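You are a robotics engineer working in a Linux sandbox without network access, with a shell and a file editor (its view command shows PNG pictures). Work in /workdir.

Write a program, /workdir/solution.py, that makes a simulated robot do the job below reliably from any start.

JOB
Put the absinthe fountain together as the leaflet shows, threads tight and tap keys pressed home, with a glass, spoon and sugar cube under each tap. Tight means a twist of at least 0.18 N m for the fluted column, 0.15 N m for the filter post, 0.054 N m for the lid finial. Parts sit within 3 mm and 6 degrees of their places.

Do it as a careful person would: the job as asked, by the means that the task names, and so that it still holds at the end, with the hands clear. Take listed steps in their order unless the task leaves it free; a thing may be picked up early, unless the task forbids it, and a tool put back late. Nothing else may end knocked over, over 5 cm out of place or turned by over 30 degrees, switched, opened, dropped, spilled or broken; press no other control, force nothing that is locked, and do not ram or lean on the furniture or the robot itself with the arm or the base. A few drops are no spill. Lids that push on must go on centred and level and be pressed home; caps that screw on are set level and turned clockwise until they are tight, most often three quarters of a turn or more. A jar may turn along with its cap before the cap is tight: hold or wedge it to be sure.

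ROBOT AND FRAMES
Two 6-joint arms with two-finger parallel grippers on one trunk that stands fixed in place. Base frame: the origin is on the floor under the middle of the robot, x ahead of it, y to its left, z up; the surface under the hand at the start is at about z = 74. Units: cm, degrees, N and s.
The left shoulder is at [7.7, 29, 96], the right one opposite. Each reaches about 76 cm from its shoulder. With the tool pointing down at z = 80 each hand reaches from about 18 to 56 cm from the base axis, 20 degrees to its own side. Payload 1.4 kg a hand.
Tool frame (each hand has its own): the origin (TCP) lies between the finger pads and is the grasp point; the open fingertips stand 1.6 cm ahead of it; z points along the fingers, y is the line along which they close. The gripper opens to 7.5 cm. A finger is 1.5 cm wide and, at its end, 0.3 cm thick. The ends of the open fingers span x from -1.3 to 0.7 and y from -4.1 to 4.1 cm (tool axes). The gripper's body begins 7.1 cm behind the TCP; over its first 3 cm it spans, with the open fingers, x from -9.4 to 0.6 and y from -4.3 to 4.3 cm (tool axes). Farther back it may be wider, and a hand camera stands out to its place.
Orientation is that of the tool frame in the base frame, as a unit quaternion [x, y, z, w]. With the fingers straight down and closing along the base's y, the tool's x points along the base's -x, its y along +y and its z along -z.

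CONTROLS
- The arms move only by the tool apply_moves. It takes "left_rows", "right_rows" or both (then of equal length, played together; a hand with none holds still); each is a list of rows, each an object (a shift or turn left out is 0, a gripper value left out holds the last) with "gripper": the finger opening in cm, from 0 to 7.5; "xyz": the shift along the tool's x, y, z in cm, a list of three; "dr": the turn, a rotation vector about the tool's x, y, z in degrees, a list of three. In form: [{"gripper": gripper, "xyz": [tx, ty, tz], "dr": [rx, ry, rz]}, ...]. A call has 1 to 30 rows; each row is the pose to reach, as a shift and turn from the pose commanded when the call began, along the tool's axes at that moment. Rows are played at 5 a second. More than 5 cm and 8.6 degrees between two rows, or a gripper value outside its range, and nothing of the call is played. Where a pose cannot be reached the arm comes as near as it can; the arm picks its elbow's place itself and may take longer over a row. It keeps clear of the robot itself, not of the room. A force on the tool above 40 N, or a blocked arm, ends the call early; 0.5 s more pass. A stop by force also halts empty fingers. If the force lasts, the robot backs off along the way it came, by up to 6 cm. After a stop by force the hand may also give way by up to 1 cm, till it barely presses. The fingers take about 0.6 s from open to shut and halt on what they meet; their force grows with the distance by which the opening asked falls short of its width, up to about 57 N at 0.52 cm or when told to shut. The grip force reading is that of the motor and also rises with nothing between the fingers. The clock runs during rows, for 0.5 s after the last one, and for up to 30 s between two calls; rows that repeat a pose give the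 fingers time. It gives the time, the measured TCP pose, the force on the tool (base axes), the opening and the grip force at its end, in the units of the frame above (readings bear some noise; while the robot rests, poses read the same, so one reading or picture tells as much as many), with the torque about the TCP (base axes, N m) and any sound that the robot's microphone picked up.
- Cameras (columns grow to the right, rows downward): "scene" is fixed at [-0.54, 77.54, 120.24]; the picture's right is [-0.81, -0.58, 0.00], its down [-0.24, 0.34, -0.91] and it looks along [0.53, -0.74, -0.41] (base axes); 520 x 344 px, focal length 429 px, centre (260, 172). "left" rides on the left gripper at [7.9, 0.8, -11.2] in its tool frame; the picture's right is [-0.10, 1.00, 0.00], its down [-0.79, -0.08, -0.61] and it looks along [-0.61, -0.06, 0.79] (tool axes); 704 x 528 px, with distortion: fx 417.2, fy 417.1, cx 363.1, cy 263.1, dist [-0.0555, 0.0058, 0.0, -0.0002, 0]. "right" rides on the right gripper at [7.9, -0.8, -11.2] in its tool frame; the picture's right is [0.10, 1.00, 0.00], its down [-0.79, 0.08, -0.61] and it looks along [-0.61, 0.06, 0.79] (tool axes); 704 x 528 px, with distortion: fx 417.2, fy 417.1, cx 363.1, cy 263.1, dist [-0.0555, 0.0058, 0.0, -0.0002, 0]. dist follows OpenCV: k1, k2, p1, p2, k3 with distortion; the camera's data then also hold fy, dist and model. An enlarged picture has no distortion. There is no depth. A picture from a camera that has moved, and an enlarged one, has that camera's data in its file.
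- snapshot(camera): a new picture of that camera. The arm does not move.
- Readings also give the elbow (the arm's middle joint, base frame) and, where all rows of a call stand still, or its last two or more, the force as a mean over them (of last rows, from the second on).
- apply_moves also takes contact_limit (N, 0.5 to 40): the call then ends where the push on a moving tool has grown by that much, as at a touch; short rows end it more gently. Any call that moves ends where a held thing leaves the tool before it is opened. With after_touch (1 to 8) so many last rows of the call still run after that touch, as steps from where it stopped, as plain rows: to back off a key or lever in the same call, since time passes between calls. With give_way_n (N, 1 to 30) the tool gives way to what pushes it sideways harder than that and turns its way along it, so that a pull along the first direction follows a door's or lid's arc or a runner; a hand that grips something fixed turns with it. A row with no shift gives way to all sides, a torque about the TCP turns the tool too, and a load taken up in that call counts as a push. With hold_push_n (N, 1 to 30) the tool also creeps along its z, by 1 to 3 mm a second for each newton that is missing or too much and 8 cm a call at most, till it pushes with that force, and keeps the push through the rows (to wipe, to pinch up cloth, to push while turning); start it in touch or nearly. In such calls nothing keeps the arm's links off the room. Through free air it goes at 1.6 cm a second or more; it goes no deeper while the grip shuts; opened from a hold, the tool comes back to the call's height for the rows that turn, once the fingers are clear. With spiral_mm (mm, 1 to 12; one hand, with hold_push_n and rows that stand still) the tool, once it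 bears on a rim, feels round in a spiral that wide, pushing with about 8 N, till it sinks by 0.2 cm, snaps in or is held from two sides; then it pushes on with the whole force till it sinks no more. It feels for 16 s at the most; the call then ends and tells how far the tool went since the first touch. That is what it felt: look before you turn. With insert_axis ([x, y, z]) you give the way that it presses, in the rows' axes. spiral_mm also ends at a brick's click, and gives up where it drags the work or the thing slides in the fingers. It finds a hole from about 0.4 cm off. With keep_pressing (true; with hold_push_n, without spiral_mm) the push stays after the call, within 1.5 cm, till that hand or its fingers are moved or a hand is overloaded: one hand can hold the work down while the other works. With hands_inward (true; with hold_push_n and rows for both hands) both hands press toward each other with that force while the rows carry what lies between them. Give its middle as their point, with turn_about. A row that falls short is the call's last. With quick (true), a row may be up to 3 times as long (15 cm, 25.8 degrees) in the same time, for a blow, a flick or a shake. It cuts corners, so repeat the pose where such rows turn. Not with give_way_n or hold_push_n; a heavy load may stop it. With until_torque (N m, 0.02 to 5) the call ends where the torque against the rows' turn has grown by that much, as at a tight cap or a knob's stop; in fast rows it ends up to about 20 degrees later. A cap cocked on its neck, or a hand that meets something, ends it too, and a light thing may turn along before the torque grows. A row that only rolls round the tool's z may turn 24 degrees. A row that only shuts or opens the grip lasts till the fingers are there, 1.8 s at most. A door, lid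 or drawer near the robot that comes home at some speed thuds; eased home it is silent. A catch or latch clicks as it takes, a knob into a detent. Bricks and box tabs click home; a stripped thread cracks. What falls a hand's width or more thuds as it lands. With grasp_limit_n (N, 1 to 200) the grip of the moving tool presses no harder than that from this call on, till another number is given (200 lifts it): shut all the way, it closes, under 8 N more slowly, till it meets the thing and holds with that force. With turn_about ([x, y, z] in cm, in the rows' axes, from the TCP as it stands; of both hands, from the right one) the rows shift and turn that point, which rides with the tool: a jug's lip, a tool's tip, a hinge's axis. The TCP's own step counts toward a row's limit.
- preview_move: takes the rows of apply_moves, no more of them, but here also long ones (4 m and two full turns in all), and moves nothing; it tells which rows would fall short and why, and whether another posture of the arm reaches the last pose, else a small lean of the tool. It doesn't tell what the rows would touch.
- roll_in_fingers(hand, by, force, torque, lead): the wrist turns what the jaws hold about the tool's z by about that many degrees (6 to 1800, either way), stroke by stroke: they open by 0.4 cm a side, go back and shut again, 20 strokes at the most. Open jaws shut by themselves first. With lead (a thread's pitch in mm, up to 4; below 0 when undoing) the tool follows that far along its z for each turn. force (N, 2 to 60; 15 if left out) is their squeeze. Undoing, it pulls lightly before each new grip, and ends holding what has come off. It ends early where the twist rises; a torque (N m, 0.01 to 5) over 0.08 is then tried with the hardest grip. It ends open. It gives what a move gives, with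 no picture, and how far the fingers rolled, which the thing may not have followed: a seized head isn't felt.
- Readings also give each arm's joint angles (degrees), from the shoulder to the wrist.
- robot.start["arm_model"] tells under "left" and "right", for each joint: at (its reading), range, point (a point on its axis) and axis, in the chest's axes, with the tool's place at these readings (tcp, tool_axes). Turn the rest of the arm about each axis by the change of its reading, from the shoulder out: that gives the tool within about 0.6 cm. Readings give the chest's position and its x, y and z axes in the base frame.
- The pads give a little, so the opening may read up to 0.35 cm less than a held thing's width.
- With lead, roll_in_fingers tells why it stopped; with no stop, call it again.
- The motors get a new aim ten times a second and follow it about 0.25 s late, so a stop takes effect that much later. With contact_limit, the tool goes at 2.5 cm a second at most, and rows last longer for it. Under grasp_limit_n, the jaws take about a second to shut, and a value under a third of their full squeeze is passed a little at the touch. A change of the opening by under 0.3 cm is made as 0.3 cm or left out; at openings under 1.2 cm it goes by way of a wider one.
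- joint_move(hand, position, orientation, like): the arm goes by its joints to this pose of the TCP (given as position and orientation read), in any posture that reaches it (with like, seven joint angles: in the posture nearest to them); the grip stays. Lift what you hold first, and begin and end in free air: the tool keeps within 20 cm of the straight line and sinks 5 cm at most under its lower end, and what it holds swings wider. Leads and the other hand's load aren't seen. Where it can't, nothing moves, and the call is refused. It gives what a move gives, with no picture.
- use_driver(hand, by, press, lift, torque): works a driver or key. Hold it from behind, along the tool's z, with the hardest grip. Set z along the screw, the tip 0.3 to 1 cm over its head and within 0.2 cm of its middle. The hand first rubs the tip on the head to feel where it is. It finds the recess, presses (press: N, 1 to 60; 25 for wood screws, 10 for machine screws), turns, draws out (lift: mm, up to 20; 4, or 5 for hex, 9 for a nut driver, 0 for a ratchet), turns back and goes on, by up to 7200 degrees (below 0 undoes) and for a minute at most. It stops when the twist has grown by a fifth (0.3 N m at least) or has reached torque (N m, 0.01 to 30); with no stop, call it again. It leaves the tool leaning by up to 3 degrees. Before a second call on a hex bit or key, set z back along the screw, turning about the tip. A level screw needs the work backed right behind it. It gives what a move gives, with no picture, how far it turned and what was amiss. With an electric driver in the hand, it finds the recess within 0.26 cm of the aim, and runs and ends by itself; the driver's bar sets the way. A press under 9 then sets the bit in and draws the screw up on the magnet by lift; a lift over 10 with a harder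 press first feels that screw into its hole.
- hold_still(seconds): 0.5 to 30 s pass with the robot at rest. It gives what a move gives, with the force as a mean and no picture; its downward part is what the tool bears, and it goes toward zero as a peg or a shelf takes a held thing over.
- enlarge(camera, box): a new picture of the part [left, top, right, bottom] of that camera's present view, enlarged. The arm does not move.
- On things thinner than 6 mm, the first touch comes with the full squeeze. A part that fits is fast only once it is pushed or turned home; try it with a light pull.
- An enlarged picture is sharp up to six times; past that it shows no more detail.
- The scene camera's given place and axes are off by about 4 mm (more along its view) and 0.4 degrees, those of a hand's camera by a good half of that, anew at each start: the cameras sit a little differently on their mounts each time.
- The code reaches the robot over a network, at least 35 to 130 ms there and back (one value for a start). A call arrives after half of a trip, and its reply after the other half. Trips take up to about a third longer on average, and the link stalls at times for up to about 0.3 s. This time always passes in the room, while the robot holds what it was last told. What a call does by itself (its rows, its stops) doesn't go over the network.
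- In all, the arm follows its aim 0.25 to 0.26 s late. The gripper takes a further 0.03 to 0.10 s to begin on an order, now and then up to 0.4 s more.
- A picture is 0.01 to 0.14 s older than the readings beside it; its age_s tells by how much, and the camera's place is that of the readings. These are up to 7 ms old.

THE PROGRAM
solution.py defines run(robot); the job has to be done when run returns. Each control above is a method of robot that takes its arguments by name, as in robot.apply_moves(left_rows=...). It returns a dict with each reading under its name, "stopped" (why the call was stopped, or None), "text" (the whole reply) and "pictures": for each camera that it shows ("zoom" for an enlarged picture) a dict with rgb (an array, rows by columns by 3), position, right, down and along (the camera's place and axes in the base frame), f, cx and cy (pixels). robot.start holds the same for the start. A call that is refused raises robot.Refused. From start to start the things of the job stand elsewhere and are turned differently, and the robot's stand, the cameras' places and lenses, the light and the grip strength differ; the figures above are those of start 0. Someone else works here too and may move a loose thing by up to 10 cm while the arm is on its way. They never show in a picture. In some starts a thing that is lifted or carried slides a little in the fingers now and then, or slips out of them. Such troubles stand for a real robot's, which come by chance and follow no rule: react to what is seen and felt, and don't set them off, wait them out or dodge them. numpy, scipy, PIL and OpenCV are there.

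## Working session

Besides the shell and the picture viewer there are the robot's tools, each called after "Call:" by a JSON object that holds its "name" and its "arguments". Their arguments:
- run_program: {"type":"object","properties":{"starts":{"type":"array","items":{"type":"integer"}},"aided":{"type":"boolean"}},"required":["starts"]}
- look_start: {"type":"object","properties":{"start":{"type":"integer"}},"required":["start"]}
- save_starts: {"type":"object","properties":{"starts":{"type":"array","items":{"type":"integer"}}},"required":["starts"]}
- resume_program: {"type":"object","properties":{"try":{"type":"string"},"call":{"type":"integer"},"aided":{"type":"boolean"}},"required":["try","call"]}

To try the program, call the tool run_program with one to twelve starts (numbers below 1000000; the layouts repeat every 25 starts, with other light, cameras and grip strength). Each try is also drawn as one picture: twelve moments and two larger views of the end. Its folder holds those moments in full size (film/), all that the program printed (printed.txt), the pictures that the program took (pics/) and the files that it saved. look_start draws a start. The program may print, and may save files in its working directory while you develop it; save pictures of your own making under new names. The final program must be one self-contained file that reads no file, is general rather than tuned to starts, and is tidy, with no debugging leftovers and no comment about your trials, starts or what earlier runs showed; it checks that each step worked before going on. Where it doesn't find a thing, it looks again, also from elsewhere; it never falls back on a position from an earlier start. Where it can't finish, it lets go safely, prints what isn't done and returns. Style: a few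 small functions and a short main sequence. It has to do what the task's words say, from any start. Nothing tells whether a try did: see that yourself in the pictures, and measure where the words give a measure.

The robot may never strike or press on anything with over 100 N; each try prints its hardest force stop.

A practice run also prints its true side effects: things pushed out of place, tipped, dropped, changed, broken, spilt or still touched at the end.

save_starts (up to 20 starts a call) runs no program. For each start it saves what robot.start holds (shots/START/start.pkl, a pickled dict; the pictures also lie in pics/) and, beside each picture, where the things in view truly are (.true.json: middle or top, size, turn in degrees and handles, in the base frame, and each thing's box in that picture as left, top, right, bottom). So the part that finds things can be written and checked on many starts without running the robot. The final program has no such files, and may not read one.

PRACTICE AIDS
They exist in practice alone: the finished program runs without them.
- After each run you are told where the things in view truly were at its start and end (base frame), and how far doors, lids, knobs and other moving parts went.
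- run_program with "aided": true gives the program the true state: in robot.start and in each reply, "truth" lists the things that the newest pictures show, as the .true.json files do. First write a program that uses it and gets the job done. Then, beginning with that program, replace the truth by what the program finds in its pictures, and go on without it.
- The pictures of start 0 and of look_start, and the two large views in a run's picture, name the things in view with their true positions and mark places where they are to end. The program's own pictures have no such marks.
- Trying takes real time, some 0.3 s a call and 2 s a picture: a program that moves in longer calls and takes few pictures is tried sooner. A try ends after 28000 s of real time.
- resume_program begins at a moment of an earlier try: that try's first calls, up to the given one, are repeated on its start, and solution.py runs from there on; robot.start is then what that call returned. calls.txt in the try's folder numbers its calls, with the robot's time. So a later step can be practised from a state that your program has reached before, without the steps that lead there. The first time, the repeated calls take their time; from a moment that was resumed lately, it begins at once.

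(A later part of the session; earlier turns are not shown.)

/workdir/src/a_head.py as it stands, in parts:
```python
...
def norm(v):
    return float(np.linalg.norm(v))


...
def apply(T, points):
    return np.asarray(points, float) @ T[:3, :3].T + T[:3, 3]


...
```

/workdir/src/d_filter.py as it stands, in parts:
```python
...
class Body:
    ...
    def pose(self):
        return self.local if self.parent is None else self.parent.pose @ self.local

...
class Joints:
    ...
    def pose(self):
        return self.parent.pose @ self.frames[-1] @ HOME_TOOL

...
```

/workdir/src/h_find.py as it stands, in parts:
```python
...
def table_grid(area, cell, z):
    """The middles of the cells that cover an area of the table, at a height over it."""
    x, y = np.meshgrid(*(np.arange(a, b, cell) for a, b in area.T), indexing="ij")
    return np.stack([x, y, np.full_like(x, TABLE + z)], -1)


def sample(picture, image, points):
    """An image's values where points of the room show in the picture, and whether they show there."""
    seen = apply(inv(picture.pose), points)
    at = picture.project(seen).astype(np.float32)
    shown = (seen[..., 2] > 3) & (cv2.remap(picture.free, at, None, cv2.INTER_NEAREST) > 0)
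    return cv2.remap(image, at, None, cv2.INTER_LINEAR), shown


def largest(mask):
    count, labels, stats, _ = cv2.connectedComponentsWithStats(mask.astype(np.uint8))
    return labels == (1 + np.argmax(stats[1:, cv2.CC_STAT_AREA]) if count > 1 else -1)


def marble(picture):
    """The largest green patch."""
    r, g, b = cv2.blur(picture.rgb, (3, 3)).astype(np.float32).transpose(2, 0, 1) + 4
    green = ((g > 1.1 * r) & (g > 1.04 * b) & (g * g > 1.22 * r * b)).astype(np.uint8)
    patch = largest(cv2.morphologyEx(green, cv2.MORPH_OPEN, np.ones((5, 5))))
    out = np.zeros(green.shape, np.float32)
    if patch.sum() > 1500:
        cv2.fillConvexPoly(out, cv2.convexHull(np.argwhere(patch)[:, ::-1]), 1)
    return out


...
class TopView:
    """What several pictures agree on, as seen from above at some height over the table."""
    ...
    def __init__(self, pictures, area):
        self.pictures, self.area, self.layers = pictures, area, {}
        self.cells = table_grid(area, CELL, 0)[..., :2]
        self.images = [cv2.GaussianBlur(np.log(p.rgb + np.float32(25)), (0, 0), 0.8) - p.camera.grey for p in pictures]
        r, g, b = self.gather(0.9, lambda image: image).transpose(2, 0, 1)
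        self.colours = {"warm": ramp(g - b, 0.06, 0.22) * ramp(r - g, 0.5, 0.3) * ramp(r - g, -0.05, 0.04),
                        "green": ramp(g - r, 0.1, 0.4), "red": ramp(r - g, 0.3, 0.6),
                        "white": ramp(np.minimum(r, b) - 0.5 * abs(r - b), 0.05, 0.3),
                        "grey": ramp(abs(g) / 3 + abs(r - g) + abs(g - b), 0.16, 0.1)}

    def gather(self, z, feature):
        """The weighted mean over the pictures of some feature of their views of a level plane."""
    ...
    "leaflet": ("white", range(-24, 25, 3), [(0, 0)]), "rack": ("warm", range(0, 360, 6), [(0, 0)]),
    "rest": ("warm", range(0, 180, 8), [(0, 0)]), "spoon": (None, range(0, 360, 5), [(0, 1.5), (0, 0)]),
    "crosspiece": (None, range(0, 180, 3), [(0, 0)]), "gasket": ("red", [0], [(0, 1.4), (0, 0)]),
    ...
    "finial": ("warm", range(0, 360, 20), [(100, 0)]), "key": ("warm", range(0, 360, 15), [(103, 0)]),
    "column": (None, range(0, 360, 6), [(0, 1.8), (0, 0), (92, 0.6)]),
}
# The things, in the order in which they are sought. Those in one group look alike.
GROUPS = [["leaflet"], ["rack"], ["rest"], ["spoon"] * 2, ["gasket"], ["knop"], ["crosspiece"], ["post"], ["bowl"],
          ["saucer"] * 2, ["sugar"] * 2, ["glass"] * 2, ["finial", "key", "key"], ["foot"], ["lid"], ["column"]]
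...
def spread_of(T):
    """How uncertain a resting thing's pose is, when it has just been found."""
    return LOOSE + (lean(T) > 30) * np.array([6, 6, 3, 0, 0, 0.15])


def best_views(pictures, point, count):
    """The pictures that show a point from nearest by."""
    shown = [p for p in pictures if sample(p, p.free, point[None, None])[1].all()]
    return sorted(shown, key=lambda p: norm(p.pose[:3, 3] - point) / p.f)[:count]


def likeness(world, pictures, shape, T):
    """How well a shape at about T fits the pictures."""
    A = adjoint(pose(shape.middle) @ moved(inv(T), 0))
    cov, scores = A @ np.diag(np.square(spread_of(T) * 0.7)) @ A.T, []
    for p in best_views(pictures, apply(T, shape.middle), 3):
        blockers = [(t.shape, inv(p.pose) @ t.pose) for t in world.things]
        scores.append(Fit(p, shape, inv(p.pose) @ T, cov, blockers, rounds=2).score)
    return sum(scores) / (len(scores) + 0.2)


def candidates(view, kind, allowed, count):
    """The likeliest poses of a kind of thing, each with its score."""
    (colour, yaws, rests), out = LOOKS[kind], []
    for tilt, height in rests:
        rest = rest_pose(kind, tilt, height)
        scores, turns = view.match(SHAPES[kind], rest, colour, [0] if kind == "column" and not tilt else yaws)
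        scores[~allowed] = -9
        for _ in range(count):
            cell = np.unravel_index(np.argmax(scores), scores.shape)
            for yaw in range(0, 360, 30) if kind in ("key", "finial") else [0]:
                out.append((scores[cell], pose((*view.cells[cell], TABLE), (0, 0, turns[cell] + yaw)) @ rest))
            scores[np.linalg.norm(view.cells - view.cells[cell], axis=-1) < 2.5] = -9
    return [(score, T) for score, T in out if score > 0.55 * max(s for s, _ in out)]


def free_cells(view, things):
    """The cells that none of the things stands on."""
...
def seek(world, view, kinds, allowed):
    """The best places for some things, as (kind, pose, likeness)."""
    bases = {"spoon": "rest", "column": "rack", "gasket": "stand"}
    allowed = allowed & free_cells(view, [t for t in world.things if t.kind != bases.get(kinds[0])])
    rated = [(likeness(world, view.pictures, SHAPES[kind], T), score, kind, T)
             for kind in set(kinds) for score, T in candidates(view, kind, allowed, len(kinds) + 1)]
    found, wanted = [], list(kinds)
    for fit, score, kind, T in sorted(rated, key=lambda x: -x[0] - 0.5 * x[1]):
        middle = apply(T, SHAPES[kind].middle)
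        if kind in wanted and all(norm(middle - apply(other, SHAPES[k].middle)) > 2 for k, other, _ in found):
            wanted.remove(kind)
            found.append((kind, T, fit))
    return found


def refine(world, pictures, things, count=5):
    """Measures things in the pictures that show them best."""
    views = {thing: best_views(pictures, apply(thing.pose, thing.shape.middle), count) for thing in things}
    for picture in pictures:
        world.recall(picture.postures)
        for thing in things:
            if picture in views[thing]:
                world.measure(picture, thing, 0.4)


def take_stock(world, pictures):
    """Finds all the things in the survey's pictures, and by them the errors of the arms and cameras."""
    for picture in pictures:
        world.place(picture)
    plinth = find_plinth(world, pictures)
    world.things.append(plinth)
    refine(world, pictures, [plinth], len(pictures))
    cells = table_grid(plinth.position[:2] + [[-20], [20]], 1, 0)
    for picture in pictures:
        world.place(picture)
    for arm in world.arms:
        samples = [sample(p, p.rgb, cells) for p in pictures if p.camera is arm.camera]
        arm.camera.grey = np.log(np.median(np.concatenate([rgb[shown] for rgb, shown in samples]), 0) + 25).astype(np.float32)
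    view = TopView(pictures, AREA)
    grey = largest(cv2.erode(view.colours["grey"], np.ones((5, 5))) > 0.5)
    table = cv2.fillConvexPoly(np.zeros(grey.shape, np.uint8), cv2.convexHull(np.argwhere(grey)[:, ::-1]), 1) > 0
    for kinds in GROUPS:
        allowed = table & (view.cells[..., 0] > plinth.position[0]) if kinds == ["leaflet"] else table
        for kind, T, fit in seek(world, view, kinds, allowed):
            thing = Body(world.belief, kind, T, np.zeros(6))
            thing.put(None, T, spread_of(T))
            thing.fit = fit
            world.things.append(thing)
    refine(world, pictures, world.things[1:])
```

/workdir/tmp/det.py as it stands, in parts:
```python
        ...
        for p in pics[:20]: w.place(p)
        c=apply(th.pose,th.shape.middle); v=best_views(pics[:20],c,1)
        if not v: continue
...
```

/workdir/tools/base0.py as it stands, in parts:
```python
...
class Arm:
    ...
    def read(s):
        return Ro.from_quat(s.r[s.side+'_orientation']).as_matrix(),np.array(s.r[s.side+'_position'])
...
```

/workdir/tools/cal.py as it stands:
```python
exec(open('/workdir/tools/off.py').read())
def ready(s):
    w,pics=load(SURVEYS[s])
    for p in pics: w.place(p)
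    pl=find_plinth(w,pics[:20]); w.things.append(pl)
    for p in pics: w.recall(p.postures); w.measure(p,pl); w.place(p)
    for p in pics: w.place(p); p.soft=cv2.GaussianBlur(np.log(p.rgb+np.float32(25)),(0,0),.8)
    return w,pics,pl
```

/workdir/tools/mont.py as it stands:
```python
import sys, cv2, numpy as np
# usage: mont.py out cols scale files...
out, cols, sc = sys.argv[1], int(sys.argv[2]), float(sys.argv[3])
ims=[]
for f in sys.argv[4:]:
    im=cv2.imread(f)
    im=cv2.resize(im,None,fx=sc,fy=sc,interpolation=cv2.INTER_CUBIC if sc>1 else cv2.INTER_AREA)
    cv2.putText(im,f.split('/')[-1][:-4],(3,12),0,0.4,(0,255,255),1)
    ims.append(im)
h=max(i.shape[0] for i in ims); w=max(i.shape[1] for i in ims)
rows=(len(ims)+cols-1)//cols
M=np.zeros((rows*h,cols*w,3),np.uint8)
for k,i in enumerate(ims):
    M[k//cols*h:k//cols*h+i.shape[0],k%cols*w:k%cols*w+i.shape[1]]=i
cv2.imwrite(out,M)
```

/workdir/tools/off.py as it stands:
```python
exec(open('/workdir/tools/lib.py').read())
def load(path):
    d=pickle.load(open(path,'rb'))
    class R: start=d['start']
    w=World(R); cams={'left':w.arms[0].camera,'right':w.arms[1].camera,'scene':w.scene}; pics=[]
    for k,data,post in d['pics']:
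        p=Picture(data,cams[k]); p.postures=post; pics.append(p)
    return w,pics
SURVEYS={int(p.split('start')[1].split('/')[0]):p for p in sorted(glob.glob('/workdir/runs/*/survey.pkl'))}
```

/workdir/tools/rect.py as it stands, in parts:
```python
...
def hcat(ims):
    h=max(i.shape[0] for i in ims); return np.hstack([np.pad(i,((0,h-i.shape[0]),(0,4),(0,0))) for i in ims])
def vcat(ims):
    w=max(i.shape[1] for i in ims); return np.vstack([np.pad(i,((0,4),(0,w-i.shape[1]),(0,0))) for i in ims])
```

View /workdir/tmp/a.png

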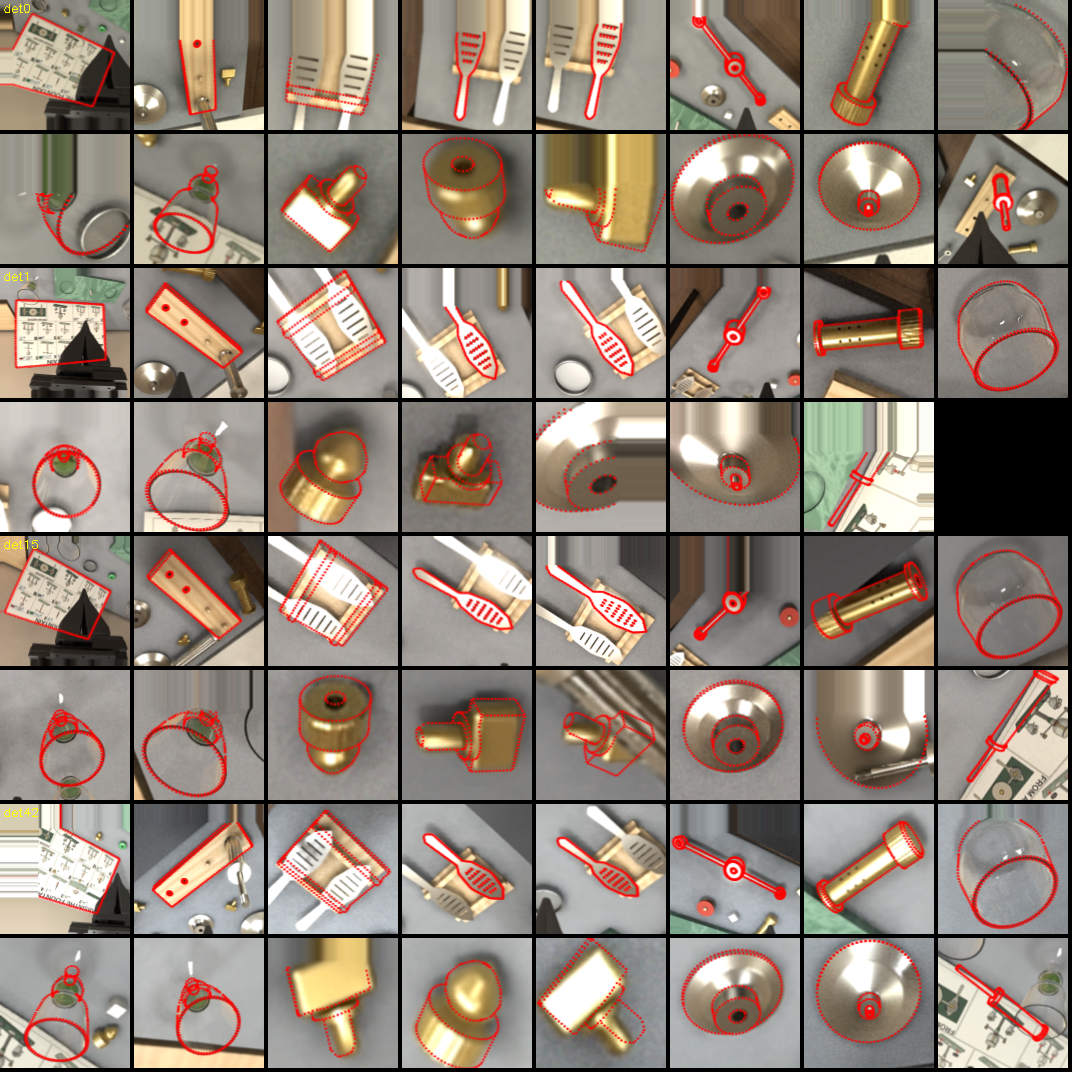

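```bash
cd /workdir; cat > tmp/top2.py <<'E'
exec(open('/workdir/tools/cal.py').read())
import sys
ims=[]
for s in map(int,sys.argv[1:]):
    w,pics,pl=ready(s); pics=pics[:20]
    cells=table_grid(AREA,1,0); near=np.linalg.norm(cells-pl.position,axis=-1)<26
    for arm in w.arms:
        v=[sample(p,p.soft,cells) for p in pics if p.camera is arm.camera]
        arm.camera.grey=np.median(np.concatenate([a[b&near] for a,b in v]),0)
    tv=TopView(pics,AREA)
    im=np.clip(np.exp(tv.gather(.8,lambda im:im))*140-25,0,255).astype(np.uint8)[...,::-1].copy()
    grey = largest(cv2.erode(tv.colours["grey"], np.ones((5, 5))) > 0.5)
    cv2.polylines(im,[cv2.convexHull(np.argwhere(grey)[:, ::-1])],True,(0,0,255))
    ims.append(im[::-1,::-1])
cv2.imwrite('tmp/a.png',vcat([hcat(ims[:2]),hcat(ims[2:])]))
E
python3 tmp/top2.py 1 13 4 6
```

```text
(no output)
```

View /workdir/tmp/a.png

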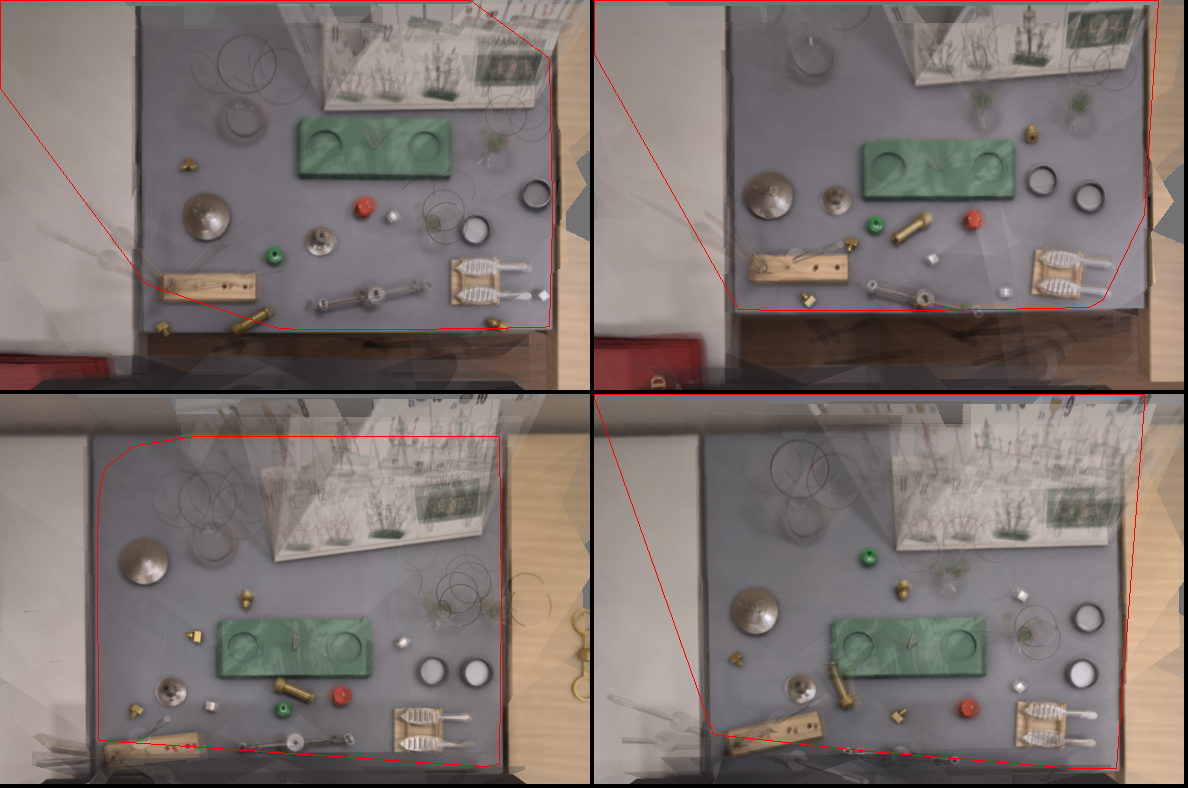

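```bash
cd /workdir; python3 - <<'E'
s=open('src/h_find.py').read()
s=s.replace('''def best_views(pictures, point, count):
    """The pictures that show a point from nearest by."""
    shown = [p for p in pictures if sample(p, p.free, point[None, None])[1].all()]
    return sorted(shown, key=lambda p: norm(p.pose[:3, 3] - point) / p.f)[:count]
''','''def best_views(pictures, shape, T, count):
    """The pictures that show most of a shape from nearest by."""
    points = apply(T, shape.cloud[::len(shape.cloud) // 40 + 1])
    worth = {p: sample(p, p.free, points[None])[1].mean() ** 2 / norm(p.pose[:3, 3] - points.mean(0)) for p in pictures}
    return [p for p in sorted(pictures, key=worth.get, reverse=True)[:count] if worth[p] > 0.4 * max(worth.values())]
''')
s=s.replace("best_views(pictures, apply(T, shape.middle), 3)","best_views(pictures, shape, T, 3)")
s=s.replace("best_views(pictures, apply(thing.pose, thing.shape.middle), count)","best_views(pictures, thing.shape, thing.pose, count)")
s=s.replace('''        for _ in range(count):
            cell = np.unravel_index(np.argmax(scores), scores.shape)
''','''        least = 0.55 * scores.max()
        for _ in range(count):
            cell = np.unravel_index(np.argmax(scores), scores.shape)
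            if scores[cell] < least:
                break
''').replace("    return [(score, T) for score, T in out if score > 0.55 * max(s for s, _ in out)]\n","    return out\n")
s=s.replace('''    rated = [(likeness(world, view.pictures, SHAPES[kind], T), score, kind, T)
             for kind in set(kinds) for score, T in candidates(view, kind, allowed, len(kinds) + 1)]
''','''    options = [(score, kind, T) for kind in set(kinds) for score, T in candidates(view, kind, allowed, len(kinds) + 1)]
    options += [(0.2, "column", t.pose @ pose((x, 0, 1.8))) for t in world.things for x in (7.3, -7.3)
                if t.kind == "rack" and "column" in kinds]
    rated = [(likeness(world, view.pictures, SHAPES[kind], T), score, kind, T) for score, kind, T in options]
''')
s=s.replace('''    grey = largest(cv2.erode(view.colours["grey"], np.ones((5, 5))) > 0.5)
    table = cv2.fillConvexPoly(np.zeros(grey.shape, np.uint8), cv2.convexHull(np.argwhere(grey)[:, ::-1]), 1) > 0
''','''    table = cv2.dilate(cv2.erode(view.colours["grey"], np.ones((9, 9))), np.ones((71, 71))) > 0.5
''').replace("abs(g) / 3 +","abs(g) / 5 +")
s=s.replace("[(0, 1.8), (0, 0), (92, 0.6)]","[(0, 1.8), (0, 0), (90, 0), (90, 1.4)]")
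s=s.replace("np.array([6, 6, 3, 0, 0, 0.15])","np.array([8, 8, 3, 0, 0, 0.3])")
open('src/h_find.py','w').write(s)
s=open('tmp/det.py').read()
s=s.replace("best_views(pics[:20],c,1)","best_views(pics[:20],th.shape,th.pose,1)")
open('tmp/det.py','w').write(s)
E
export OMP_NUM_THREADS=1 OPENBLAS_NUM_THREADS=1; (python3 tmp/det.py 0 1 4 6 & python3 tmp/det.py 8 13 15 34 42; wait); python3 tools/mont.py tmp/a.png 1 1 tmp/det{6,1,15,13}.png
```

```text
0 19s  leafl 0.49 rack 0.65 rest 0.34 spoon 0.61/0.1 spoon 0.57/0.1 gaske 0.64/0.1 knop 0.60/0.1 cross 0.42/0.1 post 0.52 bowl 0.59/0.1 sauce 0.53/0.1 sauce 0.42/0.3 sugar 0.46/0.1 sugar 0.48/0.1 glass 0.43/0.3 glass 0.39/0.1 key 0.36 finia 0.39 key 0.34 foot 0.54/0.0 lid 0.54/0.1 colum 0.49/0.1
1 20s  leafl 0.51 rack 0.65 rest 0.33 spoon 0.67/0.4 spoon 0.62/0.4 gaske 0.68/0.1 knop 0.60/0.2 cross 0.49/0.3 post 0.46 bowl 0.67/0.3 sauce 0.63/0.4 sauce 0.56/0.3 sugar 0.51/0.2 sugar 0.45/0.5 glass 0.49/0.2 glass 0.47/0.3 finia 0.45 key 0.41 key 0.39 foot 0.57/0.2 lid 0.56/0.4 colum 0.58/0.4
4 21s  leafl 0.59 rack 0.56 rest 0.30 spoon 0.69/0.0 spoon 0.67/0.0 gaske 0.68/0.0 knop 0.60/0.0 cross 0.48/0.1 post 0.44 bowl 0.69/0.1 sauce 0.59/0.0 sauce 0.53/0.0 sugar 0.51/0.1 sugar 0.49/0.0 glass 0.53/0.1 glass 0.48/0.1 key 0.47 finia 0.36 key 0.36 foot 0.56/0.0 lid 0.55/0.0 colum 0.50/0.1
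6 21s  leafl 0.49 rack 0.67 rest 0.29 spoon 0.62/0.1 spoon 0.62/0.2 gaske 0.61/0.1 knop 0.63/0.1 cross 0.28/0.1 post 0.44 bowl 0.73/0.1 sauce 0.56/0.1 sauce 0.52/0.1 sugar 0.50/0.2 sugar 0.44/0.1 glass 0.48/0.1 glass 0.38/0.2 key 0.41 finia 0.44 key 0.35 foot 0.56/0.0 lid 0.51/0.0 colum 0.57/0.1
8 19s  leafl 0.44 rack 0.59 rest 0.36 spoon 0.62/0.3 spoon 0.60/0.3 gaske 0.71/0.2 knop 0.62/0.3 cross 0.50/0.2 post 0.56 bowl 0.68/0.2 sauce 0.67/0.3 sauce 0.60/0.2 sugar 0.59/0.4 sugar 0.54/0.1 glass 0.51/0.2 glass 0.50/0.1 finia 0.48 key 0.41 key 0.38 foot 0.63/0.1 lid 0.56/0.2 colum 0.52/0.3
13 20s  leafl 0.49 rack 0.59 rest 0.28 spoon 0.63/0.2 spoon 0.55/0.2 gaske 0.67/0.1 knop 0.58/0.2 cross 0.47/0.3 post 0.46 bowl 0.56/0.2 sauce 0.61/0.1 sauce 0.56/0.1 sugar 0.54/0.2 sugar 0.48/0.2 glass 0.47/0.0 glass 0.44/0.3 finia 0.51 key 0.54 key 0.36 foot 0.57/0.2 lid 0.58/0.3 colum 0.50/0.2
15 20s  leafl 0.51 rack 0.71 rest 0.25 spoon 0.68/0.2 spoon 0.65/0.2 gaske 0.67/0.2 knop 0.61/0.2 cross 0.50/0.3 post 0.23 bowl 0.71/0.2 sauce 0.59/0.2 sauce 0.60/0.1 sugar 0.51/0.2 sugar 0.46/0.1 glass 0.48/0.1 glass 0.47/0.1 finia 0.55 key 0.34 key 0.30 foot 0.54/0.3 lid 0.49/0.3 colum 0.27/58.2
34 20s  leafl 0.47 rack 0.61 rest 0.36 spoon 0.63/0.2 spoon 0.62/0.2 gaske 0.65/0.1 knop 0.62/0.1 cross 0.48/0.1 post 0.51 bowl 0.67/0.1 sauce 0.58/0.3 sauce 0.49/0.1 sugar 0.52/0.1 sugar 0.53/0.1 glass 0.51/0.2 glass 0.44/0.3 finia 0.41 key 0.36 key 0.38 foot 0.56/0.1 lid 0.52/0.1 colum 0.52/0.1
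42 21s  leafl 0.54 rack 0.65 rest 0.32 spoon 0.67/0.1 spoon 0.63/0.2 gaske 0.62/0.1 knop 0.59/0.1 cross 0.41/0.2 post 0.38 bowl 0.68/0.0 sauce 0.55/0.1 sauce 0.47/0.1 sugar 0.44/0.1 sugar 0.49/0.1 glass 0.45/0.2 glass 0.45/0.0 finia 0.41 key 0.39 key 0.34 foot 0.53/0.1 lid 0.51/0.1 colum 0.45/0.1
```

View /workdir/tmp/a.png

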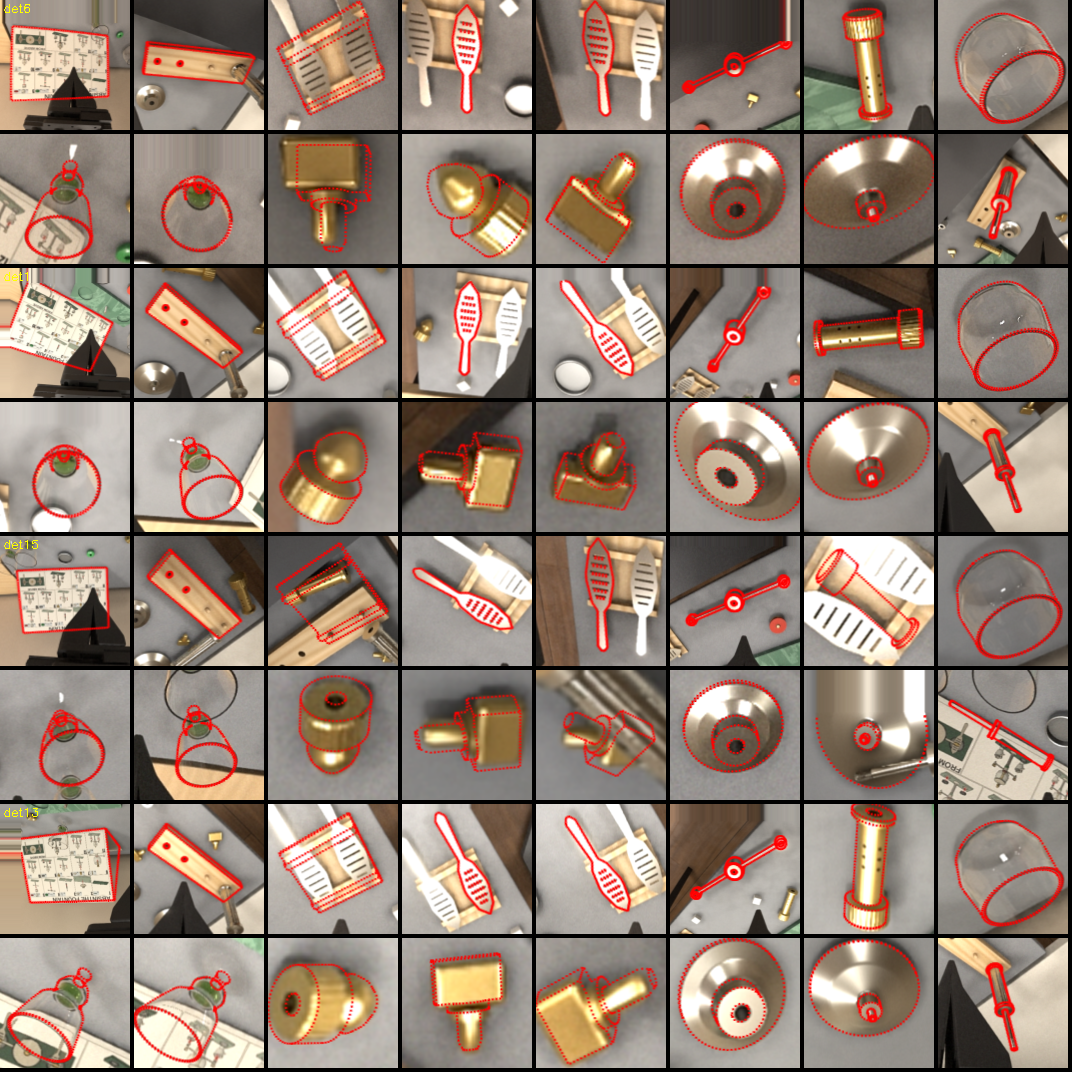

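```bash
cd /workdir; python3 - <<'E'
s=open('src/h_find.py').read()
s=s.replace('''    "rest": ("warm", range(0, 180, 8), [(0, 0)]), "spoon"''','''    "rest": (None, [], []), "stand": (None, [], []), "spoon"''')
s=s.replace('''[["leaflet"], ["rack"], ["rest"], ["spoon"] * 2, ["gasket"], ["knop"],''','''[["leaflet"], ["rack"], ["spoon"] * 2, ["rest"], ["gasket"], ["stand"], ["knop"],''')
s=s.replace('''LOOSE = ''','''# Things that are also sought by another that they lie on or under.
HINTS = {"rest": ("spoon", [(0, 2.7, -1.5), (0, -2.7, -1.5)]), "stand": ("gasket", [(0, 0, -1.4)]),
         "column": ("rack", [(7.3, 0, 1.8), (-7.3, 0, 1.8)])}
LOOSE = ''')
s=s.replace('''    bases = {"spoon": "rest", "column": "rack", "gasket": "stand"}
    allowed = allowed & free_cells(view, [t for t in world.things if t.kind != bases.get(kinds[0])])
''','''    allowed = allowed & free_cells(view, [t for t in world.things if t.kind not in ("rest", "stand")])
''')
s=s.replace('''    options += [(0.2, "column", t.pose @ pose((x, 0, 1.8))) for t in world.things for x in (7.3, -7.3)
                if t.kind == "rack" and "column" in kinds]
''','''    clue, offsets = HINTS.get(kinds[0], (None, []))
    options += [(0.2, kinds[0], t.pose @ pose(p)) for t in world.things if t.kind == clue for p in offsets]
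''')
s=s.replace('''allowed & free_cells(view, [t for t in world.things if t.kind not in ("rest", "stand")])''','''allowed & free_cells(view, [t for t in world.things if t.kind != {"spoon": "rest", "gasket": "stand"}.get(kinds[0])])''')
open('src/h_find.py','w').write(s)
E
export OMP_NUM_THREADS=1 OPENBLAS_NUM_THREADS=1; (python3 tmp/det.py 0 & python3 tmp/det.py 15; wait); ls runs/010_start8/pics | head -80 | tr '\n' ' '; grep -l zoom runs/*/calls.txt; grep -h enlarge runs/*/calls.txt | head -5; python3 - <<'E'
import glob,cv2,json
for f in glob.glob('/workdir/runs/*/pics/*zoom*.png')[:8]: print(f,cv2.imread(f).shape, json.load(open(f[:-4]+'.json')).get('f'))
E
```

```text
15 21s  leafl 0.53 rack 0.71 spoon 0.68/0.2 spoon 0.65/0.2 rest 0.34 gaske 0.67/0.2 stand 0.44 knop 0.61/0.2 cross 0.50/0.3 post 0.44 bowl 0.71/0.2 sauce 0.59/0.2 sauce 0.60/0.0 sugar 0.51/0.2 sugar 0.46/0.1 glass 0.48/0.2 glass 0.47/0.1 finia 0.55 key 0.34 key 0.32 foot 0.54/0.3 lid 0.49/0.3 colum 0.27/49.8
0 21s  leafl 0.49 rack 0.65 spoon 0.60/0.1 spoon 0.56/0.1 rest 0.34 gaske 0.64/0.1 stand 0.43 knop 0.60/0.1 cross 0.42/0.1 post 0.53 bowl 0.59/0.1 sauce 0.53/0.1 sauce 0.44/0.3 sugar 0.46/0.1 sugar 0.48/0.1 glass 0.43/0.3 glass 0.39/0.1 finia 0.39 key 0.36 key 0.35 foot 0.54/0.1 lid 0.54/0.1 colum 0.49/0.1
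000_left.json 000_left.png 000_right.json 000_right.png 000_scene.json 000_scene.png 006_left.json 006_left.png 009_left.json 009_left.png 011_left.json 011_left.png 014_left.json 014_left.png 016_left.json 016_left.png 019_left.json 019_left.png 021_left.json 021_left.png 024_left.json 024_left.png 028_left.json 028_left.png 030_left.json 030_left.png 034_right.json 034_right.png 037_right.json 037_right.png 039_right.json 039_right.png 042_right.json 042_right.png 044_right.json 044_right.png 047_right.json 047_right.png 049_right.json 049_right.png 052_right.json 052_right.png 055_right.json 055_right.png 057_right.json 057_right.png 058_scene.json 058_scene.png 063_left.json 063_left.png 066_left.json 066_left.png 071_left.json 071_left.png 1 0.1 s enlarge
2 0.1 s enlarge
3 0.2 s enlarge
4 0.2 s enlarge
5 0.3 s enlarge
/workdir/runs/002_start0/pics/004_zoom.png (344, 520, 3) 2107.7
/workdir/runs/002_start0/pics/005_zoom.png (344, 520, 3) 2107.7
/workdir/runs/002_start0/pics/007_zoom.png (344, 520, 3) 922.1
/workdir/runs/002_start0/pics/001_zoom.png (344, 520, 3) 1134.9
/workdir/runs/002_start0/pics/006_zoom.png (344, 520, 3) 819.7
/workdir/runs/002_start0/pics/003_zoom.png (344, 520, 3) 2107.7
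/workdir/runs/002_start0/pics/002_zoom.png (344, 520, 3) 2107.7
/workdir/runs/003_start0/pics/003_zoom.png (525, 704, 3) 1432.6
```

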